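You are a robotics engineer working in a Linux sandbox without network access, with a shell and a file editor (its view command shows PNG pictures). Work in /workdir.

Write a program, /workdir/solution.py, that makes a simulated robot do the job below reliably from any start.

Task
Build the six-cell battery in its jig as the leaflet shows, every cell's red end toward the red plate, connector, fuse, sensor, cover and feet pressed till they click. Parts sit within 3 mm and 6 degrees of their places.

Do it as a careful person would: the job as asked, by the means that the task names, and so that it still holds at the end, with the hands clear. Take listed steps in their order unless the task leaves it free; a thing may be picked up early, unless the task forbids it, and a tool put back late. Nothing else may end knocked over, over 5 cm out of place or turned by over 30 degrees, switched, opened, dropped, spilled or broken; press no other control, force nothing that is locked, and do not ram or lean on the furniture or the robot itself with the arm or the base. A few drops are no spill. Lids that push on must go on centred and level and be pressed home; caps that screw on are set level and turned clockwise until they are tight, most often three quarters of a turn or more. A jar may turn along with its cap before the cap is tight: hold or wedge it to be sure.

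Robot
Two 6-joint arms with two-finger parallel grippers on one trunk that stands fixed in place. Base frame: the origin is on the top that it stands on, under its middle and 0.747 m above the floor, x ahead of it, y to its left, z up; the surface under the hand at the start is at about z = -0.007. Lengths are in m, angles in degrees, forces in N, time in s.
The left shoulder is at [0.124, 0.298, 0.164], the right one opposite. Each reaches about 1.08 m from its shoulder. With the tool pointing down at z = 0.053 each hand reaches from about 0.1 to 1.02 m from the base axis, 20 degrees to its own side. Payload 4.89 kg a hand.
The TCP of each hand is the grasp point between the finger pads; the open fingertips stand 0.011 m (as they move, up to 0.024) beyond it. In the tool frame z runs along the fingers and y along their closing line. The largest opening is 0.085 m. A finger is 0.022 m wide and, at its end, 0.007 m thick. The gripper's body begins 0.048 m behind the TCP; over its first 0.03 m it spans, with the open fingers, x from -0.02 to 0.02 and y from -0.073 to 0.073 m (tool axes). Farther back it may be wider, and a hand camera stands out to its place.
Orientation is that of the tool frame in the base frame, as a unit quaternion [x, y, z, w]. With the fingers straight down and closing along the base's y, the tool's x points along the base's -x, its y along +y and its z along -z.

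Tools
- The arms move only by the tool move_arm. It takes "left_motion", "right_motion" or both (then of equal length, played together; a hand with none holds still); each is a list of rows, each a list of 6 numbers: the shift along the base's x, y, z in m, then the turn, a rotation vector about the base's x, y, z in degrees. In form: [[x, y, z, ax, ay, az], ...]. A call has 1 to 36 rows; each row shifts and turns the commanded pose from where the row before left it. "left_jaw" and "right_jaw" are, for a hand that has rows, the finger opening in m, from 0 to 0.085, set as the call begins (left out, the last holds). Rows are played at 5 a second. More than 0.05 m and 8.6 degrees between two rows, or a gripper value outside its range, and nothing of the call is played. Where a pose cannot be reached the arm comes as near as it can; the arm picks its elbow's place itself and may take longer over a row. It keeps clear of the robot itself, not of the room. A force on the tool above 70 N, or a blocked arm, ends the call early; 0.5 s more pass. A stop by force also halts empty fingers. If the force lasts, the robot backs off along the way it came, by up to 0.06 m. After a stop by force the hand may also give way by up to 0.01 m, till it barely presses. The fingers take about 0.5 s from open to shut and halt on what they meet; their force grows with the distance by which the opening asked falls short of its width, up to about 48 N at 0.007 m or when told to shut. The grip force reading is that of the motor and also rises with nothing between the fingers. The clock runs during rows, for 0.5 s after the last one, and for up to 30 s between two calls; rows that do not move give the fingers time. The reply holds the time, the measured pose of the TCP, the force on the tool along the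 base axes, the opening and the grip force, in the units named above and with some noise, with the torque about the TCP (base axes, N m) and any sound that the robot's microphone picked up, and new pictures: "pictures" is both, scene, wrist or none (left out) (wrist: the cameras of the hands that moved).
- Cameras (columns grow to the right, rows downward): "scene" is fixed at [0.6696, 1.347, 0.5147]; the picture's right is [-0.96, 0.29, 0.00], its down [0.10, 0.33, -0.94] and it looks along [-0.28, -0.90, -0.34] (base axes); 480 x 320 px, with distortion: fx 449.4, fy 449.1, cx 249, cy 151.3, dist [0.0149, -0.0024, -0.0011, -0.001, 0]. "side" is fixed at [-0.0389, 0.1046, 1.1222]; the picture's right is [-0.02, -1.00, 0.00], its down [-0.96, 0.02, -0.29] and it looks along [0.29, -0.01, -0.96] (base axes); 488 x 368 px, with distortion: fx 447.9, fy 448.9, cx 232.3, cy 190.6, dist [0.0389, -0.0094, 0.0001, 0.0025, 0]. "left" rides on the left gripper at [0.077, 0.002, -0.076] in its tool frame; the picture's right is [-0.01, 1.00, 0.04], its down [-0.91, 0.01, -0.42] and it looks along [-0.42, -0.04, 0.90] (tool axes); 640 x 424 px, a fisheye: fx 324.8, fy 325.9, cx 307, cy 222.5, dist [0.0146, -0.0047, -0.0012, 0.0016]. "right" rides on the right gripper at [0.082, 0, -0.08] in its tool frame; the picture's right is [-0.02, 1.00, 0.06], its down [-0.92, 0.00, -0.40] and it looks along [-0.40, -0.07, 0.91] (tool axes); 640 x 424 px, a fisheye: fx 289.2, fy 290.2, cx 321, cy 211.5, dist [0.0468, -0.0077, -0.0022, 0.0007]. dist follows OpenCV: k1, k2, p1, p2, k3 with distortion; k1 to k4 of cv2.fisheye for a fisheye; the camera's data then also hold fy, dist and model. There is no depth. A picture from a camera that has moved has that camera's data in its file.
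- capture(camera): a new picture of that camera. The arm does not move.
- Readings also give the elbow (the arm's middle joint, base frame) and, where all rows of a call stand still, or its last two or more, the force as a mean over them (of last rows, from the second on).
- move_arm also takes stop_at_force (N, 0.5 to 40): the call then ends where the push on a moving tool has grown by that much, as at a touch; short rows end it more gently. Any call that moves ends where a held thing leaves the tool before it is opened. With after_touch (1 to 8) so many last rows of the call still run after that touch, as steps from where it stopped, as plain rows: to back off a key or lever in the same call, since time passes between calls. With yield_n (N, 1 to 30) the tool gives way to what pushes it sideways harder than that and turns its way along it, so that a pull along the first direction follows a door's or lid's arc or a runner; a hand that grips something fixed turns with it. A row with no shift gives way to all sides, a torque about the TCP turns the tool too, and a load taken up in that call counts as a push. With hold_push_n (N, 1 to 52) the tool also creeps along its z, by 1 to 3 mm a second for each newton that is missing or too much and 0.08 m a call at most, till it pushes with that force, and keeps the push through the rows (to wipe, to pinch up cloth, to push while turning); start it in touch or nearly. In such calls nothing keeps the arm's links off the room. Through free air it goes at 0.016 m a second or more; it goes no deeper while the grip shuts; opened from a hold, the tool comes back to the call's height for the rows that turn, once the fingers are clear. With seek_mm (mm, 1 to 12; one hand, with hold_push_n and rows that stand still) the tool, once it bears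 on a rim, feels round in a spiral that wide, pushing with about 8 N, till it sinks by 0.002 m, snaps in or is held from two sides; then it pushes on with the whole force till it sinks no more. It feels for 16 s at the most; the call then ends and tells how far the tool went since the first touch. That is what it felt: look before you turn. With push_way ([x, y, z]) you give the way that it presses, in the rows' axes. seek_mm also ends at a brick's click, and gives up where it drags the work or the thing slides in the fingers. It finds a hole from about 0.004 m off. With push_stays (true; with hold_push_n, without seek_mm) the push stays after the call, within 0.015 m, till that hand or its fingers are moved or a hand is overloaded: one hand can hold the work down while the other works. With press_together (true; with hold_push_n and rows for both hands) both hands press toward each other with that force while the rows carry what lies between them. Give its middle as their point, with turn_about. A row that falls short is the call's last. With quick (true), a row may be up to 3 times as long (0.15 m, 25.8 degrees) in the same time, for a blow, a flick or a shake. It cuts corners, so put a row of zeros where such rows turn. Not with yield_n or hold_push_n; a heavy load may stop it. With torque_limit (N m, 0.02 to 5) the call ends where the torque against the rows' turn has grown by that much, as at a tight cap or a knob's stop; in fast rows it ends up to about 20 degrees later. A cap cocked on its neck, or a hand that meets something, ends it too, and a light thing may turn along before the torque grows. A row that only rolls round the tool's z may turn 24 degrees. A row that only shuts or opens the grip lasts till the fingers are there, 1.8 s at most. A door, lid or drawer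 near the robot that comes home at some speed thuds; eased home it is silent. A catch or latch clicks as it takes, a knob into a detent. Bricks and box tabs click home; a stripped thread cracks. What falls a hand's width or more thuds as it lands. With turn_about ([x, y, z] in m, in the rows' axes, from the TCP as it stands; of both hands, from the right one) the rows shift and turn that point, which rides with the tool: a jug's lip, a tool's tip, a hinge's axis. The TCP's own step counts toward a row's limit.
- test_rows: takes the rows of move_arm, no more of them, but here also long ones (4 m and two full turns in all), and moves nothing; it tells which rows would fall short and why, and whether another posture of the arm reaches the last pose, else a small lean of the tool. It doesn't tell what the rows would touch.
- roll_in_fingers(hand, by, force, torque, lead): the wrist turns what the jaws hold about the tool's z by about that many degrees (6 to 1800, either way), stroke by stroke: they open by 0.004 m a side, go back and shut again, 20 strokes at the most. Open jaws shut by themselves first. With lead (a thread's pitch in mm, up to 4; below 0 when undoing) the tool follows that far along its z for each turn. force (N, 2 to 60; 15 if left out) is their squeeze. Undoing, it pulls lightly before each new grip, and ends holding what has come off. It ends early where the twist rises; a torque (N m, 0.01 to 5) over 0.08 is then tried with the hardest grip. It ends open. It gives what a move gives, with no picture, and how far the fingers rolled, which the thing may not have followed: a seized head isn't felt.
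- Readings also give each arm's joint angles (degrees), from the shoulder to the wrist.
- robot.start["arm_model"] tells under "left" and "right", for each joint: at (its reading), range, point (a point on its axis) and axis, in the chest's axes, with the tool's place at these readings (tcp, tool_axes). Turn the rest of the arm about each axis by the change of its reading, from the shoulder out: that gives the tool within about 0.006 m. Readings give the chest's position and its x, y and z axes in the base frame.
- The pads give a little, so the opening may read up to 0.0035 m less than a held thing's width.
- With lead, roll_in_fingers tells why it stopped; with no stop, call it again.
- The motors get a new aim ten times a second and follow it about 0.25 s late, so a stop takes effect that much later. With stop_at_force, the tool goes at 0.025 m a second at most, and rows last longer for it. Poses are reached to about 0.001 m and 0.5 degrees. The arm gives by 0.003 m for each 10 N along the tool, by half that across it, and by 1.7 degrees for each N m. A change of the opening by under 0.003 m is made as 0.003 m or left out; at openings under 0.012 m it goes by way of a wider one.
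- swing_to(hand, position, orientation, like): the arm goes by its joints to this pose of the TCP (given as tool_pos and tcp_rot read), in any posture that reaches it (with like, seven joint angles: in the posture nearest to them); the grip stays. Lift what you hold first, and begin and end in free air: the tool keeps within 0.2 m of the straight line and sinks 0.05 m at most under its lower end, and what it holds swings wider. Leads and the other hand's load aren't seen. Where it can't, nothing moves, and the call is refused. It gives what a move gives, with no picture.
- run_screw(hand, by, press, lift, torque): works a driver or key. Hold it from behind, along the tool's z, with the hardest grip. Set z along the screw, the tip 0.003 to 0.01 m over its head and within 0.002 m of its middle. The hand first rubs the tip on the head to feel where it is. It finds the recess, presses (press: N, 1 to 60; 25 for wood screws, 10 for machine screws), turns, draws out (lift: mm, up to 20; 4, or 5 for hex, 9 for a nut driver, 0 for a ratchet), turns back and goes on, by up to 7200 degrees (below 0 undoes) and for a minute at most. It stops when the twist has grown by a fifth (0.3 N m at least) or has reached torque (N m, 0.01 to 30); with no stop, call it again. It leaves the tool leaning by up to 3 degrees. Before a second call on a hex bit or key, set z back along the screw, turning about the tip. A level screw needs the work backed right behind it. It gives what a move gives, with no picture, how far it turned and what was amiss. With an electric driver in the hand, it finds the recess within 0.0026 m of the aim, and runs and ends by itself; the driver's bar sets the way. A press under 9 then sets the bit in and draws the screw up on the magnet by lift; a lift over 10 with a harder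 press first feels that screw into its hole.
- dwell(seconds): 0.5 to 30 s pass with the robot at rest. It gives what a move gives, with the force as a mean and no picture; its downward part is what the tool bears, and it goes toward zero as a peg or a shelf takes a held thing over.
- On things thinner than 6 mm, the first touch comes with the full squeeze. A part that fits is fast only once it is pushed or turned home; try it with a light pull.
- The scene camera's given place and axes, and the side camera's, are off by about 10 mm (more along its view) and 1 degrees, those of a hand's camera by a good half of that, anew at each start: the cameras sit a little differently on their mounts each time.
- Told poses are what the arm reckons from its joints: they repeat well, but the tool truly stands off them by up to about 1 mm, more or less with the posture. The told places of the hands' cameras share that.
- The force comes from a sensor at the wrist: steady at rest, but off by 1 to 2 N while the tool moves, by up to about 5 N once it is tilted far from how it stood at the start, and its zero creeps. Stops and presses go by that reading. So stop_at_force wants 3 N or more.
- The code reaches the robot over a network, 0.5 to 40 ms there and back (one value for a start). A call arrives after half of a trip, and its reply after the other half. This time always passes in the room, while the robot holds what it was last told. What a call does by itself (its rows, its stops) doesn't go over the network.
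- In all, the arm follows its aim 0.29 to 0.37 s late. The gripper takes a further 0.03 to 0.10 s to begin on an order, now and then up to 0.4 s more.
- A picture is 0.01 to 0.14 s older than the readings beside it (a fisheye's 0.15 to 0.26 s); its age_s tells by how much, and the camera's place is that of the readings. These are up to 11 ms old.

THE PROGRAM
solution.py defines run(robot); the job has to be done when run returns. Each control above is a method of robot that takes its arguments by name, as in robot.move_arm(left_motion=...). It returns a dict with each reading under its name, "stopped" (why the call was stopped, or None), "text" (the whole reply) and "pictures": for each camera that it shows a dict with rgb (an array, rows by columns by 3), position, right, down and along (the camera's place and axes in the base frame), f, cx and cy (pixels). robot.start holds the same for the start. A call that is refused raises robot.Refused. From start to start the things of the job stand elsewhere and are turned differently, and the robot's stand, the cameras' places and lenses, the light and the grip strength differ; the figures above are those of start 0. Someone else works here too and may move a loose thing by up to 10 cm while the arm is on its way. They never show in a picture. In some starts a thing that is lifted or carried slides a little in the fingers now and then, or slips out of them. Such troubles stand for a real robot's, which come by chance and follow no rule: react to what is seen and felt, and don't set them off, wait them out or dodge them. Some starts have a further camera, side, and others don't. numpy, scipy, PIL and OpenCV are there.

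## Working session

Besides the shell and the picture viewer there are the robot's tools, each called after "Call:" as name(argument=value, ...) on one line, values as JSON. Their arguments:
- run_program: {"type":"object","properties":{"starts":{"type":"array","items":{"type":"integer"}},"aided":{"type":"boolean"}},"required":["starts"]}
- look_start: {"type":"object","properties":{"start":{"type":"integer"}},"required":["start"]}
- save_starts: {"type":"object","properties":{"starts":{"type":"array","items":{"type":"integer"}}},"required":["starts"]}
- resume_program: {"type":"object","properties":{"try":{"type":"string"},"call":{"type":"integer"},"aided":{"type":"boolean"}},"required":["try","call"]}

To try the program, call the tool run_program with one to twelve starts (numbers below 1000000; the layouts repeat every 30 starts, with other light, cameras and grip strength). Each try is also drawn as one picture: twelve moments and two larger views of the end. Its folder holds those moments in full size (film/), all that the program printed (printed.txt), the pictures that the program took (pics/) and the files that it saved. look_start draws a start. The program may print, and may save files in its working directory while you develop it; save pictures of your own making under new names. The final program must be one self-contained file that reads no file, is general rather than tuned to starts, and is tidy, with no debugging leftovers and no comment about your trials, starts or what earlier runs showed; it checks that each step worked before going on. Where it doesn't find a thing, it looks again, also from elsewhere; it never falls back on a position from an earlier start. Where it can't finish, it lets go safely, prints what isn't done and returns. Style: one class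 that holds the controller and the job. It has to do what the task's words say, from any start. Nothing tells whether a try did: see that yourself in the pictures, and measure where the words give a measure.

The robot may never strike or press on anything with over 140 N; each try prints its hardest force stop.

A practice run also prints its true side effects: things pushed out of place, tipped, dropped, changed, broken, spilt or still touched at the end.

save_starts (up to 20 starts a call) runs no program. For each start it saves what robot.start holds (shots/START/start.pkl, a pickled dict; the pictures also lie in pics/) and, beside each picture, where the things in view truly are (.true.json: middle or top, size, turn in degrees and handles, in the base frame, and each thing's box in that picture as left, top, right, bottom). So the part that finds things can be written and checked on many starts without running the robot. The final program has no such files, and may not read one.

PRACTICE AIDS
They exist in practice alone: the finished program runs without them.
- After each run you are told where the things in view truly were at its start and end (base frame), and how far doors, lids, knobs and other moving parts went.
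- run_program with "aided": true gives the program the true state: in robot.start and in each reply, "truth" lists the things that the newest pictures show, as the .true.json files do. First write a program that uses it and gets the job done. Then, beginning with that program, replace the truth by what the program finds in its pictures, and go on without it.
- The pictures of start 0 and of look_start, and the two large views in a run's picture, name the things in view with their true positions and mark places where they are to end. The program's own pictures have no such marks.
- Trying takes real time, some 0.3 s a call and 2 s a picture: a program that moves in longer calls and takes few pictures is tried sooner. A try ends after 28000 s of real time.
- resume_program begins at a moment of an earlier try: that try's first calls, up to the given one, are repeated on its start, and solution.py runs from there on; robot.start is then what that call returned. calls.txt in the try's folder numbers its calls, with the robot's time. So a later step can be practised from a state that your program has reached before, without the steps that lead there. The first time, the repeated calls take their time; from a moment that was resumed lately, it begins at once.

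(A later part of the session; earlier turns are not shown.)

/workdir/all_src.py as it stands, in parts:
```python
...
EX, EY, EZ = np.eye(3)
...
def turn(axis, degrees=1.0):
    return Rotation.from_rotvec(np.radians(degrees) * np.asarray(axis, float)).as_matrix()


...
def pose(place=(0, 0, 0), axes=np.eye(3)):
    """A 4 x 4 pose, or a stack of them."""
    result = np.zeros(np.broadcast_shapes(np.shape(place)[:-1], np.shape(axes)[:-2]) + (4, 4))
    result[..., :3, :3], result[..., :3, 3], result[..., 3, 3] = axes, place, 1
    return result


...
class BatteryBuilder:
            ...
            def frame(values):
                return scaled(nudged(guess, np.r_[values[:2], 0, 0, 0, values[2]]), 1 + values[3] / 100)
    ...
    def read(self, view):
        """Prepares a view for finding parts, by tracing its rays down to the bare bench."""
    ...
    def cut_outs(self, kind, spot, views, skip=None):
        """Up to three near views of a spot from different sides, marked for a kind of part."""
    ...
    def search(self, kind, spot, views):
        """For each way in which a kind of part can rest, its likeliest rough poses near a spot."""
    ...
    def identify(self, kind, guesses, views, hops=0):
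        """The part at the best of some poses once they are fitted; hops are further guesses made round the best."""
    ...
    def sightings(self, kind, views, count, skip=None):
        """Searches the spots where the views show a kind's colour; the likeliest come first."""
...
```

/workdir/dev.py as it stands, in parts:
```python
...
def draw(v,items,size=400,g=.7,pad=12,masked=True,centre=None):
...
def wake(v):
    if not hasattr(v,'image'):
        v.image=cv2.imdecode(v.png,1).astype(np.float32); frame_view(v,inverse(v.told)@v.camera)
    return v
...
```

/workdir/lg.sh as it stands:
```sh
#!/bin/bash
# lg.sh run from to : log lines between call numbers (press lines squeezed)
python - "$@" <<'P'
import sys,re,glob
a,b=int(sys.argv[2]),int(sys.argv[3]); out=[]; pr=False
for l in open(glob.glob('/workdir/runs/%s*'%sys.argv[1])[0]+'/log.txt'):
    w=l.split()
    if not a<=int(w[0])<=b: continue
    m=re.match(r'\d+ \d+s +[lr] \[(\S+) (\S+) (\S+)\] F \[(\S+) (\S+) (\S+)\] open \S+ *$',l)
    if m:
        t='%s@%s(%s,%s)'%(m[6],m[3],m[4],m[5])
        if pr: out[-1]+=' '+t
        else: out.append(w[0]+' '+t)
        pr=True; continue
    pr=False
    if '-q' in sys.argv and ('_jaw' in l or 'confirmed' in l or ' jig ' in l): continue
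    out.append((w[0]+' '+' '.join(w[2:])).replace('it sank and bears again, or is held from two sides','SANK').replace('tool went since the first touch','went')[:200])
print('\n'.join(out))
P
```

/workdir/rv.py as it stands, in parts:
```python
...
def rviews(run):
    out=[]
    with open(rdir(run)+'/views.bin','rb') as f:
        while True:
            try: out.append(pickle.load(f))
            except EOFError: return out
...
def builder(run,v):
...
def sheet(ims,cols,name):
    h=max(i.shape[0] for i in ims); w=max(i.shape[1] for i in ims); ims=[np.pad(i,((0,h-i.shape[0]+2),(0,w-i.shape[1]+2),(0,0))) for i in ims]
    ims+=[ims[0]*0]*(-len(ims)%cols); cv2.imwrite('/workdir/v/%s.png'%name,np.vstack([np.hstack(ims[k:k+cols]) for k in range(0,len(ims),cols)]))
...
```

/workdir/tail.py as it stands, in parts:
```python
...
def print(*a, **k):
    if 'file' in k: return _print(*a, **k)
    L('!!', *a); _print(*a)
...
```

```bash
cd /workdir && cat src/d_vis.py | sed -n 150,277p; sed -n 120,188p src/f_bench.py
```

```text
            weight = strength / (1 + ((miss + slopes @ step) / (softness * window)) ** 2)
            normal = slopes.T @ (slopes * weight[:, None]) + np.diag(spread ** -2)
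            step = -np.linalg.solve(normal, slopes.T @ (weight * miss) + values / spread ** 2)
        values = values + step
    support = [np.sum(strength * np.exp(-offset ** 2)) / (len(strength) + 1) for _, _, strength, offset in observe(2.5)]
    return values, np.array(support)


# ---------------------------------------------------------------- telling parts from the bench

TABLE, TRAY, JIG, PLINTH = 1, 2, 3, 4
GROUND_SPREAD = {TABLE: (0.05, 0.2, 0.13), TRAY: (0.025, 0.13, 0.05), JIG: (0.07, 0.18, 0.1), PLINTH: (0.05, 0.2, 0.15)}


def greenness(image):
    return (image[..., 1] - image[..., 0]) / (image[..., 1] + image[..., 0] + 5)


def likeness(name, shades, light=1.0, shadow=1.0):
    """How well hue, saturation and brightness agree with a named colour, from 0 to 1; shadow may dim and tint it further."""
    hue, latitude, dullest, richest, darkest, brightest = COLOURS[name]
    hues, saturations, values = shades[..., 0], shades[..., 1], shades[..., 2] / light
    misfit = (np.maximum(np.abs(wrapped(hues - hue)) - latitude, 0) / 7) ** 2
    misfit += ((saturations - np.clip(saturations, dullest, richest / shadow)) / (0.05 + 0.12 * dullest)) ** 2
    misfit += (np.log(values / np.clip(values, darkest * shadow, brightest)) / 0.28) ** 2
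    return np.exp(-misfit / 2)


def usual_colour(image, region):
    """The smooth colour of a region, continued beyond it."""
    small = cv2.resize(np.dstack([image * region[..., None], region.astype(np.float32)]), None,
                       fx=0.25, fy=0.25, interpolation=cv2.INTER_AREA)
    filled = small + 0.01 * cv2.GaussianBlur(small, (0, 0), 5) + 1e-6 * np.r_[np.median(image[region][::7], 0), 1]
    smooth = cv2.medianBlur((filled[..., :3] / filled[..., 3:] + 0.49).astype(np.uint8), 27)
    return cv2.resize(smooth.astype(np.float32), region.shape[::-1])


def weigh_pixels(view, balance, paint, busy):
    """Works out each pixel's colour, how unlike the bare bench it is, and the run of the edges."""
    image = cv2.GaussianBlur(view.image, (0, 0), 0.8)
    view.shades = cv2.cvtColor(image * balance + 4, cv2.COLOR_RGB2HSV)
    bleached = (image.max(-1) > 220) & (view.shades[..., 1] < 0.17) | (image.min(-1) > 220)
    view.shades[bleached, :2] = COLOURS["cream"][0], 0.11
    green, value, plain = greenness(image * balance), view.shades[..., 2], (view.clear > 0) & ~busy
    view.bench = paint > 0
    table = value[plain & (paint == TABLE)]
    value /= 2.2 * np.median(table) if len(table) > 500 else np.percentile(value, 90)
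    view.odd = np.zeros_like(value)
    white = np.percentile(np.r_[value[plain & (paint == TRAY)], 1], 80)
    for ground, typical in ((TABLE, green > 0.04), (TRAY, (value > 0.68 * white) & (view.shades[..., 1] < 0.2)),
                            (JIG, green < -0.04), (PLINTH, (value < 0.6) & (view.shades[..., 1] < 0.25))):
        here = paint == ground
        region = here & plain & typical
        if region.sum() > 30:
            change = np.log((image[here] + 6) / (usual_colour(image, region)[here] + 6))
            tint, darker, lighter = GROUND_SPREAD[ground]
            light = change.mean(1)
            misfit = (change.std(1) / tint) ** 2 + (light / np.where(light < 0, darker, lighter)) ** 2
            view.odd[here] = np.clip((misfit - 1.5) / 5, 0, 1)
    vivid = np.max([likeness(name, view.shades[busy]) for name in ("blue", "yellow")], 0) ** 4
    view.odd[busy] *= np.where(paint[busy] == TRAY, np.clip(-20 * green[busy] - 0.5, vivid, 1), vivid)
    view.sure = np.where(busy, view.odd, 1)
    across, down = (cv2.Sobel(image, -1, *order) / (8 * np.sqrt(image + 20)) for order in ((1, 0), (0, 1)))
    energy = dot(across, across) + dot(down, down)
    view.grain = np.dstack([dot(across, across) - dot(down, down), 2 * dot(across, down)])
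    view.grain /= (cv2.dilate(energy, np.ones((3, 3))) + 0.06)[..., None]


def discount(view, model, frame):
    """Takes the pixels that a fitted part accounts for as no sign of anything else."""
    rest = altered(view, clear=np.ones_like(view.clear))
    blank_out(rest, placed(frame, CORNERS * model.half if len(model.bodies) > 2 else model.corners), 2)
    here = rest.clear == 0
    view.odd[here] *= 1 - np.max([likeness(name, view.shades[here], light) for name in model.colours for light in (SIDE_LIGHT, 1)], 0)
    view.sure[here] = np.maximum(view.odd[here], 0.25)


def pose_scores(model, frames, views):
    """For a stack of poses: the evidence for the model there, and its share of the most there could be."""
    evidence, most, weights = np.zeros(len(frames)), 1e-9, 1e-9
    some = np.random.default_rng(0).permutation(len(model.middles))[:200]
    lengths = np.linalg.norm(model.spans[some], axis=1) / MM * len(model.middles) / len(some)
    points, middles, aheads = (placed(frames, each) for each in (model.points, model.middles[some], (model.middles + 0.1 * model.spans)[some]))
    for view in views:
        eyes = ((view.camera[:3, 3] - frames[:, :3, 3])[:, None] @ frames[:, :3, :3])[:, 0]
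        slants = unit(eyes) @ model.normals.T
        owner, index = np.nonzero((slants > 0.05) & (points[..., 2] > under(view.rim, points)))
        pixels = project(view, points[owner, index])
        tones = (model.tones + 2 * (frames[:, 2, :3] @ model.normals.T > 0.7))[owner, index]
        faces = owner, model.patch * slants[owner, index], sample(view.clear, pixels), np.choose(tones, sample(view.marks, pixels).T)
        first, second = (eyes @ normals[some].T > dot(normals, model.middles)[some] for normals in (model.firsts, model.seconds))
        owner, index = np.nonzero(np.where(model.smooth[some], first != second, first | second) & (middles[..., 2] > under(view.rim, middles)))
        pixels, ahead = project(view, middles[owner, index]), project(view, aheads[owner, index])
        (u, v), grain = unit(ahead - pixels).T, sample(view.grain, pixels)
        edges = (owner, lengths[index] * np.where((first != second)[owner, index], 3, 1.2), grain[:, 2],
                 (grain[:, 0] * (v * v - u * u) - 2 * grain[:, 1] * u * v - 0.25) / 0.75)
        weight = 1 / np.median(dot(eyes, eyes))
        weights += weight
        for owner, area, seen, agreement in (faces, edges):
            evidence += weight * np.bincount(owner, area * seen * agreement, len(frames))
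            most += weight * np.bincount(owner, area * (0.3 + 0.7 * seen), len(frames))
    return evidence / weights, evidence / most


def marked(view, model, spot, others):
    """A cut-out of a view round a spot, scored for the model's two colours, with other parts left out."""
    view = altered(view, clear=view.clear.copy())
    for other, frame in others:
        blank_out(view, placed(frame, other.corners if len(other.bodies) < 3 else CORNERS * other.half), 0)
    pixels = project(view, spot + CORNERS * (model.half.max() * np.array([1.2, 1.2, 0]) + 0.025))
    (x0, y0), (x1, y1) = np.clip([pixels.min(0), pixels.max(0)], [[0], [2]], np.array(view.clear.shape[::-1]) - [[2], [0]]).astype(int)
    image, shades, odd, sure, clear, grain = (each[y0:y1, x0:x1] for each in (
        view.image, view.shades, view.odd, view.sure, view.clear, view.grain))
    tones = [likeness(name, shades, light, light) * np.maximum(0.7 + 1.1 * odd, 1.3 * (name == "paper")) - 0.7 - 0.1 * sure
             for light in (SIDE_LIGHT, 1.0) for name in model.colours]
    return altered(view, image=image, clear=clear, centre=view.centre - (x0, y0), marks=np.float32(np.dstack(tones)),
                   grain=np.float32(np.dstack([grain, clear * (0.2 + 0.8 * sure)])))


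def lettering(sign, frame, view):
    """How clearly a view shows a part's print, from 1 up where it is there; None where that face is out of sight."""
    print_points = placed(frame, sign.patches[0])
    if (unit(view.camera[:3, 3] - print_points[0]) @ frame[:3, :3] @ sign.normal < 0.25
            or sample(view.clear, project(view, print_points)).min() == 0):
        return None
    shifts = np.outer(np.arange(-1, 1.1, 0.5) * MM, sign.across)[:, None]
    ink, *bare = (np.log(sample(view.image, project(view, placed(frame, patch + shifts))) + 25).mean(1) @ sign.tint for patch in sign.patches)
    return np.min(ink - bare, 0).max()
        self.ground = np.full(MAP_SHAPE, self.level, np.float32)
        self.paint, self.fussy = np.zeros((2,) + MAP_SHAPE, np.uint8)
        self.surface = self.ground - MM
        for paint, model, frame in [(TABLE, table, bench)] + fixtures + [(PLINTH, plinth, pose(BASE[hand] * [1, 1, 0])) for hand in SIDE]:
            before = self.surface.copy()
            stamp(self.surface, model, frame if paint != PLINTH else shifted(frame, max(0, self.level + MM / 4) * EZ))
            self.paint[self.surface > before] = paint
            if paint != PLINTH:
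                stamp(self.ground, model, frame)
        for centre, radius in ((BASE["left"], 86), (BASE["right"], 86), (np.zeros(3), 60)):
            cv2.circle(self.paint, ((centre[:2] - MAP_CORNER) / MM).round().astype(int), radius, 0, -1)
        details = [placed(fixtures[0][2], outline(*JIG_LABEL, 0) * MM), placed(bench, outline((595, 630), (370, 405), 0) * MM)]
        details += [placed(frame, (outline((-5, 5), (-5, 5), 0) + corner * (model.half / MM - 7.3)) * MM)
                    for paint, model, frame in fixtures if paint for corner in CORNERS[1::2]]
        for rim in details:
            cv2.fillConvexPoly(self.fussy, ((rim[:, :2] - MAP_CORNER) / MM).round().astype(np.int32), 1)
        upright = pose(stand[:3, 3], unit(stand[:3, :3]))
        self.boxes = [(upright @ pose(axes=turn(EX, 60.7)) @ pose((0, 0.15, -0.04)), np.array([0.22, 0.16, 0.045]))] + surroundings(bench)
        self.kinds, self.jig_shape = part_kinds(self.scale), jig_model(self.scale)
        self.bare = self.ground
        self.map_battery()

    def map_battery(self):
        """Brings the height maps up to date with the parts that are fitted."""
        built = np.full(MAP_SHAPE, -1, np.float32)
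        for part in self.fitted():
            stamp(built, part.kind.model, part.frame)
        self.ground, self.rim = np.maximum(self.bare, built), widened(built, 2) - MM
        self.footing = -widened(-self.ground, 1)

    def read(self, view):
        """Prepares a view for finding parts, by tracing its rays down to the bare bench."""
        rays, eye = self.rays[view.hand] @ np.float32(view.camera[:3, :3].T), view.camera[:3, 3]
        slope = rays[..., :2] / np.minimum(rays[..., 2:], -0.2)

        def met(chart, height):
            return cv2.remap(chart, np.float32((eye[:2] - MAP_CORNER) / MM) + slope * np.float32((height - eye[2]) / MM), None, cv2.INTER_NEAREST)

        heights = np.full(view.clear.shape, self.level, np.float32)
        for height in self.level + MM * np.r_[1.5:15:2, 20:280:12]:
            if height < eye[2]:
                heights[met(self.surface, height) > height] = height
        paint = met(self.paint, heights[..., None])
        steps = cv2.morphologyEx(heights + paint, cv2.MORPH_GRADIENT, np.ones((2, 2))) > MM
        weigh_pixels(view, self.balance[view.hand], paint, widened(met(self.fussy, heights[..., None]) | steps, 2) > 0)
        for part in self.parts:
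            if part.seat is not None:
                discount(view, part.kind.model, part.frame)
        return view

    def get_bearings(self):
        """Surveys the bench, calibrates on the jig, and maps the bench and the parts on it."""
        views = []
        for attempt in range(3):
            views += self.survey(9 * attempt, SURVEY[:5])
            for hand in SIDE:
                self.learn_camera([view for view in views if view.hand == hand])
            guess = self.spot_jig(views)
            self.boxes = [(guess @ pose((0, 0.39, 0)), np.array([0.32, 0.2, 0.31]))] + surroundings(guess)
            for hand in (self.hand, OTHER[self.hand]):
                views += self.sweep(hand, SURVEY[5:], 9 * attempt)
                for side, slant, distance in ((180, 24, 0.2), (180, 3, 0.17), (90, 14, 0.19), (-90, 14, 0.19), (-30, 28, 0.2)):
                    with contextlib.suppress(RuntimeError):
                        views.append(self.look(guess[:3, 3], SIDE[hand] * side + 25 * attempt, slant, distance, [hand]))
            if self.calibrate(views, guess):
                self.map_bench(views)
                self.take_stock([self.read(view) for view in views])
                return
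        raise RuntimeError("the jig wasn't found")
```

```bash
cd /workdir && cat > t1.py <<'E'
from rv import *
run='016_start36'; V=rviews(run); W=[wake(v) for v in V if 400<v.n<=438]; B=builder(run,W[-1]); W=[B.read(v) for v in W]
k=B.kinds['board']; F=pose((0.444,-0.192,0.014),turn(EZ,68)); near_=B.cut_outs(k,F[:3,3],W)
sheet([draw(v,[],400,centre=(k.model,F),pad=40) for v in near_],3,'x')
for p in B.sightings(k,W,16): print((p.frame[:3,3]*1000).round(), round(p.share,2), round(p.evidence,1))
p=B.identify(k,B.search(k,F[:3,3],near_),near_); print('at',(p.frame[:3,3]*1000).round(), p.share, p.evidence)
E
python t1.py
```

```text
[ 443. -192.   14.] 0.06 100.3
[ 445. -192.   10.] 0.09 89.8
[ 145. -370.    7.] -0.04 -13.2
[54. 11.  4.] 0.05 25.3
[113. 474.   4.] -0.1 -31.8
[ 156. -447.    0.] 0.05 22.8
[255. -29.   9.] 0.14 74.9
[  64. -336.    9.] -0.11 -20.6
[  58. -279.   10.] -0.18 -35.8
[ 190. -377.   10.] -0.07 -17.4
[473.   3.   4.] 0.02 5.5
[536. 464.   9.] 0.0 0.0
[ -8. -54.   9.] 0.0 0.0
[420. 230.   8.] -0.11 -66.4
[362. 260.   9.] -0.11 -88.2
[ 311. -270.   11.] -0.15 -44.4
at [ 443. -192.   14.] 0.060429915379710125 98.1373986667045
```

View /workdir/v/x.png

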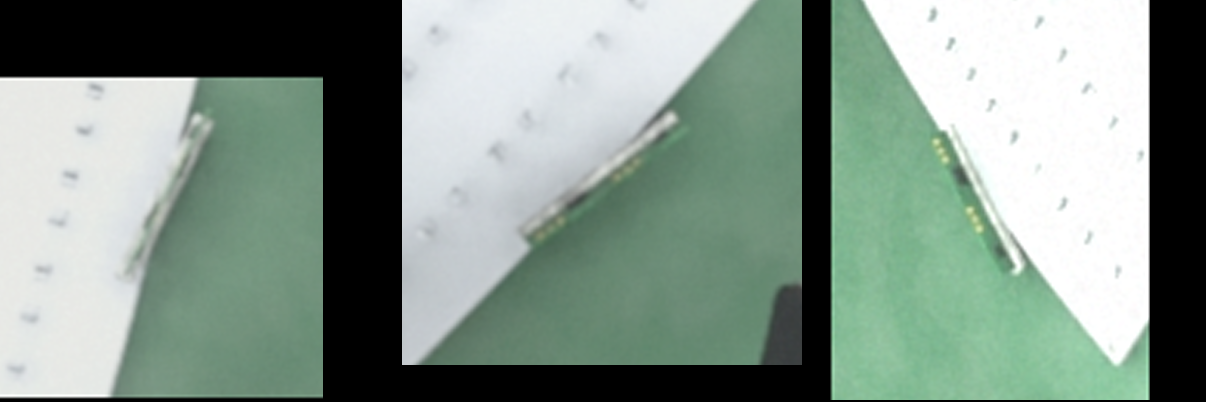

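```bash
cd /workdir && ./lg.sh 016_start36 1230 2150 -q | grep -v stock | awk '{ if ($2=="lower") {printf "%s(%s %s) ", $3,$5,$6} else print }' | cut -c1-330 | grep -v _force | head -60
```

```text
9.3([-0.1 -0.4) 10.1([0.8 0.8) 7.1([-0.4 -0.6) 9.5([0.6 0.1) 8.6([1 -0.6) 9.1([0.2 0.5) 7.0([-0 -0.5) 1258 10@56.1(-1,1) 15@55.5(-1,0) 18@54.8(-3,0) 16@51.9(1,-2)
1266 l [355.6 95.2 50.6] F [-0 1 20] open 8.1/39 {'heard': 'snap'}
1273 == fuse [264.8 -270.2 9.3] wall 1484
1305 examined up [-0 1 0] est-true [-0.2 -0.3 -0] yaw 0 tilt 90
1305 plan right seat None w 16/28 tilt 29>60 tip [-0 2.7 1.6] [185.4 81.3 8.1]
-2.8([-0.4 0.5) 1323 load [-0.3 0 -0.8 0 -0.3 -0] sup None est-true [1.9 -0.3 1.4] yaw -0 tilt 1
1.1([-0.3 0.6) 1328 == fuse [185.4 81.3 8.1] wall 1534
1340 examined up [-0 -0 1] est-true [-0.5 -0.1 0.1] yaw -0 tilt 0
1340 plan left seat 0 w 8/20 tilt 0>0 tip [4 0 -0.3] [348.9 65.8 20.5]
None([-0 -0) 1360 load [-0.2 -0 -0.4 0 0.7 -0] sup None est-true [0.3 0.8 1] yaw -0 tilt 0
7.1([0.5 -0.1) 7.3([0.3 -0.7) 8.4([0.6 -0.6) 7.4([-0.4 -0.1) 7.1([0.8 -0.2) 8.2([0.7 -0.5) 8.2([0.1 -0.5) 8.2([0.7 -0.1) 7.8([1.1 0.6) 7.1([0.9 -0.8) 8.2([0.6 -0.1) 7.1([0.6 -0.1) 1413 load [-0.1 -0 0.2 0 0.3 -0] sup None est-true [-0.4 0.2 0.2] yaw -0 tilt 0
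7.0([-0.1 0.3) 7.0([0.5 -0.6) 8.0([0.7 -0.3) 7.3([-0.5 0.7) 7.1([0.7 0.3) 7.0([-0 -1.2) 7.9([-0 -0.2) 7.0([-0.7 -0) 8.0([0.7 0) 7.2([0.7 -0.5) 8.0([0.5 -0.3) 7.1([0.5 0.3) 1463 !! fuse: the fuse didn't go into its seat
1468 l [181.8 81.1 89.8] F [-0 1 -0] open 0.0/32 the held thing left the tool
None([-0.2 0.2) 1473 == fuse [184.3 82.6 8.1] wall 1689
1488 !! fuse: the fuse wasn't where it had been seen
1491 == fuse [213.6 73.8 8.1] wall 1708
1500 examined up [-0 0 1] est-true [-0.5 -0.3 0.1] yaw 179 tilt 0
1500 plan right seat 0 w 8/20 tilt 0>0 tip [4 0 -0.3] [349 65.6 20.5]
None([0.4 0.4) 1519 load [-0 -0.1 0.1 0 0.4 -0] sup None est-true [0.3 1.1 -0.2] yaw 180 tilt 0
6.9([0.4 0.9) 7.1([-0 0.1) 7.1([0.3 1.4) 6.9([-0.1 0.8) 7.8([0.6 0.6) 8.0([0.1 0.7) 7.7([0.2 0.8) 7.8([-0.6 0) 7.7([1.3 1.3) 6.9([1 -0.5) 7.7([0.3 0.7) 7.0([0.4 0.6) 1572 load [0 0 -0.1 -0 -0.2 0] sup None est-true [0.3 0.9 0.4] yaw -180 tilt 1
6.5([0.4 0.8) 6.7([-0.2 -0.1) 6.6([0.1 1.5) 6.8([-0.2 0.5) 6.5([0.9 0.3) 7.4([0.5 0.3) 7.3([0.3 0.6) 6.5([-0.6 -0.3) 7.6([-0.2 0.9) 6.7([1.1 -0.2) 7.5([-0.3 0.2) 6.6([-0.2 0.5) 1622 !! fuse: the fuse didn't go into its seat
1627 load [-0.6 -0 0.9 -0 -0.3 -0] sup None est-true [-0.1 0.2 -1.1] yaw -180 tilt 0
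-1.1([0.1 0.1) 1632 == fuse [213.2 73.5 8.1] wall 1852
1644 examined up [0 -0 1] est-true [0.3 -0.4 0.1] yaw 2 tilt 0
1644 plan left seat 0 w 8/20 tilt 0>0 tip [4 -0 -0.3] [349.1 65.5 20.5]
None([0.4 0.2) 1663 load [-0 -0 0.1 -0 -0.7 0] sup None est-true [-0.1 -0.3 -0.1] yaw -0 tilt 2
7.6([0.8 -0) 8.2([0.7 0.9) 7.9([0.3 -0.8) 7.6([1.2 -0.3) 7.8([0.1 -0.3) 8.8([0.4 -0.3) 8.9([1 -0.4) 8.1([1.4 0.6) 8.8([0.5 -0.4) 8.9([0.5 -0.5) 7.5([1 -1.3) 7.6([0.8 -0.4) 1716 load [-0.2 -0 -0.1 0 -0 0] sup None est-true [-1 -0.1 0.2] yaw -0 tilt 1
7.6([0.5 -0.2) 7.8([0.3 1.1) 7.6([0 -0.8) 7.6([0.8 -0.1) 8.5([0.4 -0.2) 8.7([0.3 -0.2) 8.7([0.7 -0.3) 7.9([0.9 0.9) 8.5([0 -0) 8.4([0.5 -0.1) 7.4([0.7 -1) 7.1([0.1 -0.3) 1766 !! fuse: the fuse didn't go into its seat
1771 load [-0.7 -0 0.7 0 -0.2 -0] sup None est-true [-0.2 0.3 -1.2] yaw -0 tilt 0
-1.1([0.1 -0.3) 1776 == fuse [212.7 73.3 8.1] wall 1995
1785 examined up [0 -0 1] est-true [-0.6 0.1 0.1] yaw -180 tilt 0
1785 plan right seat 0 w 8/20 tilt 0>0 tip [4 -0 -0.3] [349.1 65 20.5]
None([-0.1 -0.1) 1804 load [-0 0 0.3 -0 -1 0] sup None est-true [-0.1 -0.9 0.2] yaw 180 tilt 0
6.9([0.1 0.5) 7.0([0.1 0.8) 7.3([0 -0.5) 7.0([0.7 0.1) 6.9([-0.4 0.6) 8.1([0.1 0.2) 8.1([0.2 0.5) 6.8([1.2 0.7) 7.9([0.2 0.4) 6.8([-0.2 1) 6.9([0.6 0.1) 6.9([0.3 0.3) 1857 load [-0.1 0 -0.1 -0 -0.1 0] sup None est-true [0.3 -0 -0.4] yaw -180 tilt 1
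7.0([0.4 0.3) 7.0([0.5 1) 7.6([-0.2 -0.7) 6.9([0.9 0.1) 7.1([-0.5 0.3) 7.8([-0.2 0.1) 8.0([0.3 0.5) 7.0([1.1 0.9) 7.8([0.4 0.6) 6.7([-0.2 1) 7.8([0.4 0.5) 6.7([0.2 0.5) 1907 !! fuse: the fuse didn't go into its seat
1912 load [-0.3 -0 -0.5 0 0.7 -0] sup None est-true [0.5 -0.5 -0.3] yaw -180 tilt 1
-0.6([0.1 -0) 1917 == fuse [213.3 73.3 8.1] wall 2153
1929 examined up [-0 0 1] est-true [-0.4 -0.1 0.1] yaw -0 tilt 0
1929 plan left seat 0 w 8/20 tilt 15>15 tip [5.3 0 3.4] [348.7 65.3 20.5]
None([-0.4 0.1) 1946 load [-0.1 0 -0 0 0.6 0] sup None est-true [-0.4 0.1 0.6] yaw 0 tilt 1
7.7([0.1 0.3) 7.6([-0.1 -0.4) 8.1([0.5 0.9) 7.7([-0.5 0.1) 7.7([1 0.1) 8.1([-0.4 -1.4) 8.5([0.6 0.3) 9.2([-0.6 -0.3) 9.8([-0 0.6) 8.9([0.8 -0.9) 10.1([0.3 0.2) 8.8([0.3 0.3) 1999 load [-0.3 0 1.9 -0 0.9 -0] sup None est-true [-0.3 -0.4 0.3] yaw 0 tilt 1
7.6([0.6 0.2) 7.6([0.3 -0.7) 7.9([0.5 0.9) 7.8([-0.3 0) 7.7([0.6 -0) 8.8([-0.1 -0.2) 7.9([0.3 1.2) 8.4([0.2 0.5) 7.5([0.9 0.2) 8.0([0.4 -1) 8.5([0.3 0.1) 7.3([0.1 0) 2049 !! fuse: the fuse didn't go into its seat
2054 load [-0.8 -0 1 0 0.5 0] sup None est-true [-1.6 -1.4 -1.1] yaw -0 tilt 1
-1.3([0.1 0) 2059 == fuse [213 73.3 8.1] wall 2314
2068 examined up [0 0 1] est-true [-0.3 0.1 0.1] yaw 179 tilt 0
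2068 plan right seat 0 w 8/20 tilt 15>15 tip [5.3 0 3.4] [348.5 65.3 20.5]
None([0.1 -0) 2090 load [-0.6 0 1.1 0 -0.6 0] sup None est-true [-0.3 0.8 0.2] yaw 180 tilt 1
7.9([0.3 0.4) 9.0([-0.2 -1) 9.6([0.1 0.3) 9.5([-0.2 -0.1) 10.4([-0.1 0.2) 10.3([0.2 0.4) 10.5([-0.1 0.5) 9.2([-0.2 -0.5) 10.3([0.1 0.4) 10.4([0.1 0.6) 9.3([0.1 0.9) 9.3([0.2 0.4) 2143 load [-0.3 -0 1.8 0 -0.8 0] sup None est-true [0.1 -0.4 0] yaw 180 tilt 1
7.2([0.4 0.5) 
```

```bash
cd /workdir && sed -n 62,130p src/c_parts.py; for r in 33 34 48 51; do echo $r; ./lg.sh 016_start$r 0 9999 | awk '$2=="==" {k=$3} (k=="fuse"||k=="connector"||k=="sensor"||k=="cover"||k=="foot") && ($2=="jig") {printf "\n  %s: ",k; on=1} $2=="==" {on=0} on && $2=="lower" {printf "%s ", $3} on && $2 ~ /@/ {for(i=2;i<=NF;i++){split($i,a,"(");printf "%s ",a[1]}} on && /snap/ {printf "SNAP "}'; echo; done
```

```text
def part_kinds(scale):
    """What is known of each kind of part, in a frame at its middle with z up as it is fitted.

    rests: attitudes in which it lies; twins: turns that leave it the same; flips: turns that leave
    its outline the same; sign: the printed patch, and bare ones beside it, that tell those apart;
    grips: (axes with y as the closing line, width, half length and span in z of the gripped face, liking);
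    seats: (x, y, height of its bottom, heading) in the shell; crown: where it is pressed;
    catch: the height over its seat from which a part that clicks has to be pushed.
    """
    level, half_turn = np.eye(3), turn(EZ, 180)
    lying, on_end, lengthwise = turn(EX, 90), turn(EY, 90), turn(EZ, -90)
    kinds = {}

    def add(name, solids, grips, seats, rests=(level,), twins=(level,), flips=(level,), sign=None, catch=0, crown=None, **drawing):
        rise = max(corners[:, 2].max() for _, corners in solids) / 2
        size = scale * MM
        kinds[name] = Record(
            name=name, colour=solids[0][0], model=build_model(solids, scale=scale, origin=rise * EZ, **drawing),
            rests=rests, twins=twins, flips=flips, sign=sign, catch=catch * size,
            crown=(rise * EZ if crown is None else crown - rise * EZ) * size,
            grasps=grasp_set([(axes, width * size, length * size, np.array(span) * size, liking)
                              for axes, width, length, span, liking in grips]),
            seats=[pose(np.array([x, y, z + rise - 9.5]) * size, turn(EZ, way)) for x, y, z, way in seats])

    def printed(normal, across, tint, *patches):
        return Record(normal=normal, across=across, tint=tint, patches=[patch * scale * MM for patch in patches])

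    def band(low, high):
        return lattice((-3.5, 3.5), 3.95, (low, high), 0.6)

    arm = np.array([(1.2, -1.2, 2.3), (3.8, -1.2, 2.3), (3.8, 1.2, 2.3), (1.2, 1.2, 2.3)])
    add("shell", shell_solids(), [(level, 58, 60, (-9.5, 1.5), 0)], [(0, 0, 0, 0)], flips=(level, half_turn), crown=(0, CHANNEL, 10.9), piece=6,
        marks=[arm @ turn(EZ, way) + (bay + 20, y, 0) for way in (0, 90, 180, 270) for bay in BAYS for y in (-15.63, 6.36)])
    for name, colour, places in (("minus", "black", (-106.9,)), ("link", "white", (-35.65, 35.65)), ("plus", "red", (106.9,))):
        add(name + " plate", [(colour, block(20.05, 2.5, (0, 17), 2)), ("metal", block(17.2, 2.55, (4.5, 14.8)))],
            [(level, 5, 20, (-6.5, 8.5), 0), (lengthwise, 40.1, 2.5, (-6.5, 8.5), -0.3), (lying, 17, 19, (-1.9, 1.9), -0.5)],
            [(x, -5.5, 2.5, 90) for x in places],
            rests=(level, lying), twins=(level, half_turn), flips=(level, turn(EY, 180)), piece=3)
    faces = lying, half_turn @ lying
    chips = block((8, 18), (8.4, 15.1), (0, 2.18)), block((-32.06, -26.15), (9.2, 14), (0, 2.18))
    pads = [outline((x - 1.37, x + 1.37), (13.83, 17.8), 0.86) for x in (-14.83, -9.83, -4.83, 23.29, 28.29, 33.29)]
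    add("board", [("metal", block(40.15, 3.95, (0, 5.42), 1.6)), ("metal", block(38.96, 0.81, (17.9, 18)))]
        + [("black", chip @ face.T) for chip in chips for face in faces] + [("green", block(38.96, 0.81, (5.41, 17.95)))],
        [(level, 3, 39, (-4, 9), 0), (lengthwise, 80.2, 3.95, (-8, -5), -0.6)], [(-43.7, CHANNEL, 2.5, 0)],
        rests=(level, turn(EX, 100)), twins=(level, half_turn), marks=pads, faces=faces)
    pins = np.vstack([lattice(x, (-1.8, 1.8), 10.5, 0.6) for x in range(-9, 10, 3)])
    for name, colour, half, height, x, flips, sign in (
            ("connector", "cream", 14.05, 21, 18, (0, 180), printed(EZ, EX, (0, 0, -12), pins, pins + 1.5 * EX)),
            ("fuse", "orange", 8, 17.5, 48, (0, 90, 180, 270), printed(EY, EZ, (-3, 0, 3), band(3.8, 5.8), band(-1, 1) * [0.4, 1, 1])),
            ("sensor", "yellow", 6, 17.5, 70, (0, 180), printed(EY, EZ, (-6, -6, 0), band(4.4, 5.6), band(1.9, 2.4), band(7.6, 7.8)))):
        span = 1.6 - height / 2, height / 2
        add(name, [(colour, block(half, 3.95, (0, height), 1.6))],
            [(level, 7.9, half, span, 0), (lengthwise, 2 * half, 3.95, span, -0.3), (lying, height, half - 1, (-3.1, 3.1), -0.4)],
            [(x, CHANNEL, 2.5, 0)],
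            rests=(level, lying, on_end), twins=(level, half_turn), flips=[turn(EY, flip) for flip in flips],
            sign=sign, catch=6.7, piece=2.5)
    add("cell", [("blue", drum([(-32, 9.13), (18.3, 9.13)], 0) + 9.13 * EZ), ("red", drum([(18.3, 9.13), (32, 9.13)], 0) + 9.13 * EZ)],
        [(lengthwise, 65, 6, (-2.1, 7.9), 0), (level, 18.2, 32, (-3.1, -0.9), -0.3)], [(x, y, 2.7, 0) for y in ROWS[::-1] for x in BAYS],
        twins=[turn(EX, roll) for roll in range(-45, 46, 15)], piece=4.5)
    hole = np.roll(drum([(12.3, 3.2), (12.3, 3.2)], sides=8), 1, axis=0)[:9]
    add("cover", [("slate", block(112.35, 28.9, (0, 12.25)))], [(level, 58, 60, (-6.1, 6.1), 0)], [(0, 0, 11.2, 0)],
        flips=(level, half_turn), catch=4.8, piece=6, prints=[("paper", outline((-60.18, 60.18), (-24.22, 12.07), 12.3))],
        marks=[outline((3, 33), (17.3, 25.9), 12.3)] + [hole + (x, CHANNEL, 0) for x in (-93, 93)])
    add("foot", [("grey", drum([(7.3, 7), (15.3, 6.9)], sides=16)), ("slate", drum([(0, 2.2), (2, 3), (7.3, 3)], sides=12))],
        [(turn(EZ, way), 13.6, 4, (-0.35, 7.35), 0) for way in range(0, 180, 45)], [(x, CHANNEL, 16.4, 0) for x in (-93, 93)],
        rests=(level, turn(EY, 90), turn(EY, 57)), twins=[turn(EZ, way) for way in range(0, 360, 45)], catch=4.8, piece=3)
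    return kinds
33

  connector: 3.5 10@48.4 10@46.4 SNAP 
  fuse: 4.8 10@46.3 16@45.6 18@44.3 23@44.2 23@42.3 SNAP 
  sensor: 1.0 SNAP 
  cover: 11.5 11.6 11.4 2.4 14@42.2 18@41.8 24@41.5 26@41.4 30@41.1 SNAP 
  foot: SNAP None 
  foot: 5.0 5.1 5.0 None SNAP 
34

  connector: 6.8 13@57.8 17@56.9 20@55.5 26@55.3 SNAP 
  fuse: 4.5 10@52 14@51.1 SNAP 
  sensor: None 11@47.2 17@47 SNAP 
  cover: 2.8 16@47.9 21@47.9 17@47.9 25@47.7 35@47.6 35@47.6 38@47.5 SNAP 
  foot: None 10@60.7 SNAP 
  foot: 7.0 3.1 14@62.4 SNAP 
48

  connector: 4.9 10@50.4 14@49.2 14@47.3 SNAP 
  fuse: 3.5 10@44.5 SNAP 
  sensor: None 13@42.1 18@41.9 SNAP 
  cover: 2.0 10@41.2 SNAP 
  foot: 7.0 None 10@55.5 17@55.3 22@54.9 21@53.4 24@52.4 2.0 9@62.1 14@61.9 21@61.6 24@61.5 28@61.4 31@61.3 36@61.2 38@61.1 SNAP 
51

  connector: 6.3 9@49.4 14@48.3 19@46.8 17@45.2 SNAP 
  fuse: 4.0 10@42.9 13@41.9 SNAP 
  sensor: 6.1 None 8@38.9 13@38.8 SNAP 
  cover: 2.2 SNAP 
  foot: None 10@53.7 17@53.5 21@53.4 23@53.4 28@53 30@53 35@52.9 38@52.9 42@52.8 47@52.7 45@50.5 2.0 9@60 17@59.7 21@59.6 24@59.5 28@59.4 31@59.3 35@59.2 37@59 42@59 45@58.9 SNAP 
  foot: 1.4 14@54 20@54.1 22@53.8 28@53.7 32@53.6 35@53.6 40@53.5 43@53.5 SNAP 
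```

```bash
cd /workdir && ./lg.sh 016_start36 2345 2640 | grep -v stock | cut -c1-150 | head -64
```

```text
2347 lower -0.5 err [0.4 0.2 -0.5]
2351 == cell [441.4 82.9 8.4] wall 2601
2360 examined up [0 0.3 1] est-true [-0.6 -0 0.4] yaw -0 tilt 0
2360 plan left seat 1 w 65/77 tilt 15>0 tip [0 0 1.9] [342.4 115.3 21.1]
2363 confirmed [-0.1 0 0 -0 0 0.1] est-true [-0.7 -0 0.4] yaw -0 tilt 0
2367 lower None err [-0.3 0.3 0.4]
2368 l ft_jaw 0.0567 [446.4 85.5 27.7] F [-2 2 3] open 64.7/38
2373 l [414.9 95.4 91.6] F [-1 0 -2] open 57.2/0 the held thing left the tool
2373 !! cell: the left arm stopped short: stopped in row 11 (left hand): the held thing left the tool; the commanded pose is now the measured one
2374 l ft_jaw 0.0632 [415 95.4 91.7] F [-1 0 -2] open 63.2/0
2382 == cell [416.5 86.9 8.4] wall 2626
2391 examined up [0 -0.3 1] est-true [-0.3 -0.4 0.4] yaw 0 tilt 13
2391 plan left seat 1 w 65/77 tilt 0>0 tip [0 -0.3 1.1] [342.4 115.3 21.1]
2394 confirmed [0.2 -0.1 0 -0 0 0.1] est-true [-0.1 -0.5 0.4] yaw 0 tilt 13
2398 lower None err [-0.2 0.2 0.3]
2399 l ft_jaw 0.0567 [417.4 86.7 27.4] F [-1 0 2] open 64.7/39
2404 l [378.7 101.5 90.1] F [-1 0 -1] open 57.2/0 the held thing left the tool
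2404 !! cell: the left arm stopped short: stopped in row 11 (left hand): the held thing left the tool; the commanded pose is now the measured one
2405 l ft_jaw 0.0632 [378.6 101.5 90.1] F [-1 0 -1] open 63.2/0
2413 == cell [381 100.3 24.6] wall 2651
2422 examined up [-0.1 -0.2 1] est-true [-1.6 4 -2.6] yaw -26 tilt 41
2422 plan right seat 1 w 65/77 tilt 9>0 tip [0 -1.2 4.4] [342.4 115.3 21.1]
2428 confirmed [1 -0.3 -0 0 0 -2.8] est-true [-0.7 3.7 -2.6] yaw -29 tilt 41
2432 lower None err [0.3 -0 -0.3]
2433 r ht_jaw 0.0567 [383.6 100.3 45.3] F [1 0 0] open 57.2/0
2433 !! cell: the fingers didn't close on the cell
2434 r ht_jaw 0.0632 [383.6 100.3 45.2] F [1 0 -1] open 63.6/0
2436 == cell [383.3 103.7 23.4] wall 2671
2445 examined up [-0.2 -0.5 0.9] est-true [2.2 5.9 -8.8] yaw -26 tilt 41
2445 plan right seat None w 18/30 tilt 28>15 tip [21.5 0 -2.9] [468.7 95.4 8.4]
2457 !! cell: the cell has moved
2458 r ht_jaw 0.085 [464.6 106.5 198.4] F [1 -0 0] open 85.2/0
2460 == cell [380.4 99.3 22.2] wall 2690
2469 examined up [-0.3 -0.1 1] est-true [0.8 5.6 -6.9] yaw -22 tilt 41
2469 plan left seat 1 w 65/77 tilt 18>0 tip [0 -1.2 4.4] [342.4 115.3 21.1]
2475 confirmed [0.5 -1 0 0 0 0.3] est-true [1.3 4.6 -6.9] yaw -21 tilt 41
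2479 lower None err [0.1 -0.3 0.3]
2480 l ft_jaw 0.0567 [389.2 98.3 43.1] F [-3 1 7] open 56.4/10
2480 !! cell: the fingers didn't close on the cell
2481 l ft_jaw 0.0624 [389.2 98 45.3] F [-1 1 -2] open 62.8/0
2483 == cell [385.3 104.6 19.1] wall 2712
2492 examined up [-0.3 -0.1 1] est-true [-2 7.3 -5.7] yaw -20 tilt 37
2492 plan left seat 1 w 65/77 tilt 16>0 tip [0 0 4.9] [342.4 115.3 21.1]
2501 !! cell: the cell has moved
2502 l ft_jaw 0.085 [376.1 132.4 217.6] F [-2 0 -1] open 85.2/0
2504 == cell [155.7 -91.9 8.4] wall 2734
2531 examined up [-0 -0 1] est-true [-0.3 -0 0.4] yaw -0 tilt 140
2531 plan right seat 1 w 65/77 tilt 0>0 tip [0 0 1.9] [342.4 115.3 21.1]
2534 confirmed [-0.3 0.4 0 -0 0 -0] est-true [-0.6 0.4 0.4] yaw -0 tilt 140
2538 lower None err [-0.2 -0 0]
2539 r ht_jaw 0.0567 [155.8 -91.8 28.2] F [-0 0 0] open 64.7/38
2547 load [-1.1 0 2.5 -0 0.1 0.1] sup None est-true [1.2 0.3 -2.3] yaw -0 tilt 140
2547 jig [-0.1 0.3 -0.1 -0.2 0.1 -0.1] shell [-0.1 -0 -0]
2551 lower None err [-0.1 0.2 -0.1]
2554 r ht_jaw 0.0687 [340.7 116.1 48.7] F [-0 1 -0] open 68.8/0
2560 lower -1.0 err [-0.1 -0.1 -1]
2564 == cell [184.7 -385.6 8.4] wall 2775
2573 examined up [-0 -0.3 1] est-true [-1.5 1.3 0.4] yaw -0 tilt 0
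2573 !! cell: there is no way to take the cell
2574 r ht_jaw 0.085 [235.1 -407.4 104.6] F [1 0 -0] open 85.2/0
2576 == cell [185.5 -386.7 8.4] wall 2788
2585 examined up [-0 0 1] est-true [-1.5 1.9 0.4] yaw -0 tilt 0
2585 plan right seat None w 18/30 tilt 30>30 tip [-5.8 0 -2] [468.7 95.4 8.4]
2588 confirmed [1 0.2 -0 -0 0 -1] est-true [-0.6 2 0.4] yaw -1 tilt 0
```

```bash
cd /workdir && ./lg.sh 016_start48 965 1200 -q | grep -v stock | cut -c1-230 | head -60; ./lg.sh 016_start48 1440 1570 -q | cut -c1-200
```

```text
966 13@42.1(0,1) 18@41.9(-0,1)
970 r [332.5 -122.7 41.2] F [1 0 24] open 7.6/31 {'heard': 'snap'}
977 == cell [171.5 -371 7.2] wall 1078
986 examined up [0.1 0.2 1] est-true [0.2 -0.3 0.2] yaw 0 tilt 6
986 plan right seat 0 w 63/75 tilt 35>0 tip [0 -0.3 2.5] [329.8 14.8 16.6]
990 test right hand would fall short: row 2 (row 2: the arm would meet the robot's body; short by 0.02 m and 0.0 degrees; no clear posture reaches the last pose from here; it does with the tool turned
990 !! cell: the right arm can't go that way
993 == cell [172 -370.7 7.2] wall 1098
1003 examined up [0.1 -0.2 1] est-true [-0.1 -0 0.2] yaw 0 tilt 6
1003 plan left seat 0 w 63/75 tilt 29>0 tip [-0 0.2 0.9] [329.8 14.8 16.6]
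1011 test left hand would fall short: row 1, 2 (row 1: the arm would meet the robot's body; short by 0.003 m and 0.0 degrees; no clear posture reaches the last pose from here; it does with the tool tu
1011 !! cell: the left arm can't go that way
1014 == cell [416.4 -250.5 10] wall 1124
1026 examined up [-0 -0 1] est-true [-0.1 0.1 0] yaw -0 tilt 0
1026 plan right seat 0 w 63/75 tilt 0>0 tip [0 0 0.7] [329.8 14.8 16.6]
1036 lower None err [0 0 -0.2]
1045 load [-0.3 -0.1 -0 -0 0.1 0] sup None est-true [-0.7 -0.6 0] yaw 0 tilt 1
1049 lower None err [-0.2 0.2 -0.2]
1058 lower -0.6 err [0.4 0.3 -0.6]
1062 == cell [171.7 -371.3 7.2] wall 1169
1069 test left hand would fall short: row 1, 2 (row 1: the arm would meet the robot's body; short by 0.003 m and 3.0 degrees; another posture of the arm reaches the last pose)
1075 examined up [0.1 -0.4 0.9] est-true [0.2 0.2 0.2] yaw 0 tilt 6
1075 plan right seat 1 w 63/75 tilt 37>0 tip [-0 0.5 1.8] [323.2 -54 16.6]
1082 test right hand would fall short: row 2 (row 2: the arm would meet the robot's body; short by 0.014 m and 0.0 degrees; no clear posture reaches the last pose from here; it does with the tool turn
1082 !! cell: the right arm can't go that way
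1085 == cell [172 -370.7 7.2] wall 1195
1094 examined up [0.1 -0.4 0.9] est-true [-0.2 -0.1 0.2] yaw 0 tilt 6
1094 plan left seat 1 w 63/75 tilt 36>0 tip [-0 0.5 1.8] [323.2 -54 16.6]
1101 test left hand would fall short: row 2 (row 2: the arm would meet the robot's body; short by 0.018 m and 0.0 degrees; no clear posture reaches the last pose from here; it does with the tool turne
1101 !! cell: the left arm can't go that way
1104 == cell [171.9 -371.1 7.2] wall 1215
1122 examined up [0.1 -0.2 1] est-true [-0.2 0 0.4] yaw -1 tilt 6
1122 plan right seat 1 w 63/75 tilt 56>0 tip [-0 0.4 3.2] [323.2 -54 16.6]
1129 lower None err [0.6 1.1 2.7]
1138 load [-0.2 0.1 0.6 0 0 -0] sup None est-true [1 0.4 0.2] yaw 0 tilt 55
1142 lower None err [-0 0.6 1.5]
1153 lower None err [0.6 1.1 -0.4]
1157 !! cell: the cell isn't home in its seat
1160 == cell [324.3 -54.1 16.6] wall 1262
1169 examined up [-0 0 1] est-true [0.4 -0.2 0.1] yaw 0 tilt 52
1177 lower -0.7 err [0.3 0.6 -0.7]
1181 == cell [233.7 -495.3 10] wall 1285
1190 examined up [-0 0.3 1] est-true [0.5 -1.4 0] yaw -1 tilt 0
1190 plan right seat 2 w 63/75 tilt 30>0 tip [0 -2.2 0.4] [316.9 -122.9 16.6]
1197 lower None err [-0 0.1 -0]
1440 22@54.9(-2,-0) 21@53.4(1,0) 24@52.4(-1,0)
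1453 lower 2.0 err [0.1 0.2 2]
1457 9@62.1(-1,2) 14@61.9(-2,0) 21@61.6(-1,-0) 24@61.5(-2,2) 28@61.4(-0,1) 31@61.3(-1,1) 36@61.2(-2,2) 38@61.1(-1,1)
1473 l [348.3 33.2 60] F [-1 2 41] open 0.0/21 {'heard': 'snap'}
1479 == foot [238.6 -481.4 8] wall 1575
1496 test left hand would fall short: row 4 (row 4: the arm would meet the robot's body; short by 0.004 m and 2.0 degrees; no clear posture reaches the last pose from here; it does with the tool turne
1511 stock MISSING ['foot']
1511 !! foot: the foot wasn't where it had been seen
1559 stock foot [361 -22] 0.25 MISSING []
1559 == foot [361.9 -23 12] wall 1651
1569 examined up [-1 0 0] est-true [-0 -0.6 -0] yaw 94 tilt 90
1569 !! foot: there is no way to take the foot
```

```bash
cd /workdir && grep stock runs/016_start48/log.txt | head -1 | cut -c1-600; ./lg.sh 016_start48 85 260 -q | grep -v stock | awk '{ if ($2=="lower") {printf "%s ", $3} else print }' | cut -c1-200 | grep -v _force | head -20; cat > t1.py <<'E'
from rv import *
run='016_start48'; V=rviews(run); B=builder(run,V[-1]); k=B.kinds['foot']; F=pose((0.3619,-0.023,0.012))
print([(v.n,v.tag) for v in V if v.n<260])
ims=[]
for v in V:
    if (v.n<90 and v.tag=='get_bearings' and len(ims)<4) or 1560<v.n<1567:
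        wake(v); ims.append(draw(v,[],380,centre=(k.model,F),pad=60))
sheet(ims,3,'x')
E
python t1.py
```

```text
84 87s stock cover [555 240] 0.80; shell [395 247] 0.58; cell [171 -371] 0.60; cell [416 -250] 0.68; cell [486 -567] 0.68; cell [233 -495] 0.67; cell [300 -545] 0.72; cell [388 -336] 0.62; plus [194 309] 0.50; fuse [158 -491] 0.46; senso [338 -270] 0.66; minus [86 37] 0.33; link [306 125] 0.45; link [490 395] 0.53; board [448 24] 0.34; conne [262 -278] 0.66; foot [429 -159] 0.49; foot [238 -481] 0.18 MISSING []
93 examined up [-0 -0 1] est-true [-0.2 -0.1 0.4] yaw -0 tilt 0
93 plan left seat 0 w 56/68 tilt 0>0 tip [0 0 -5.5] [318.4 -53.6 14.4]
None 109 load [0.8 -0.2 -1.3 -0.1 0.1 0.1] sup None est-true [-0 -0.1 1.7] yaw 0 tilt 0
111 14@39.3(-1,1)
11.6 11.7 11.8 11.6 11.7 12.1 11.8 11.9 11.6 11.6 11.7 11.8 162 load [0.4 0.1 0.3 -0.1 0 0.4] sup None est-true [0.5 1.2 0] yaw -0 tilt 4
164 12@38.4(-0,0)
11.5 12.0 11.6 11.5 11.4 11.8 11.6 11.7 11.4 11.5 11.3 11.4 212 !! shell: the shell didn't go into its seat
217 load [0.1 0 0.1 -0 -0 0.1] sup None est-true [0.1 0.4 0.1] yaw -1 tilt 4
6.7 227 load [0 0 0.2 -0 -0 -0] sup None est-true [0.5 0.7 0.1] yaw -1 tilt 3
5.5 232 == shell [84.4 -174 4.4] wall 353
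250 examined up [-0 0 1] est-true [0.2 0.4 0.4] yaw -0 tilt 0
250 plan left seat 0 w 56/68 tilt 0>0 tip [0 0 -5.5] [318.4 -53.6 14.4]
None 
[(6, 'sweep'), (9, 'sweep'), (12, 'sweep'), (15, 'sweep'), (18, 'sweep'), (24, 'sweep'), (27, 'sweep'), (30, 'sweep'), (33, 'sweep'), (36, 'sweep'), (39, 'sweep'), (42, 'sweep'), (45, 'get_bearings'), (48, 'get_bearings'), (51, 'get_bearings'), (54, 'get_bearings'), (57, 'get_bearings'), (63, 'sweep'), (66, 'sweep'), (69, 'get_bearings'), (72, 'get_bearings'), (78, 'get_bearings'), (81, 'get_bearings'), (84, 'get_bearings'), (87, 'examine'), (90, 'examine'), (93, 'examine'), (96, 'pick'), (109, 'insert'), (162, 'insert'), (217, 'set_down'), (227, 'set_down'), (238, 'examine'), (247, 'examine'), (250, 'examine'), (253, 'pick')]
```

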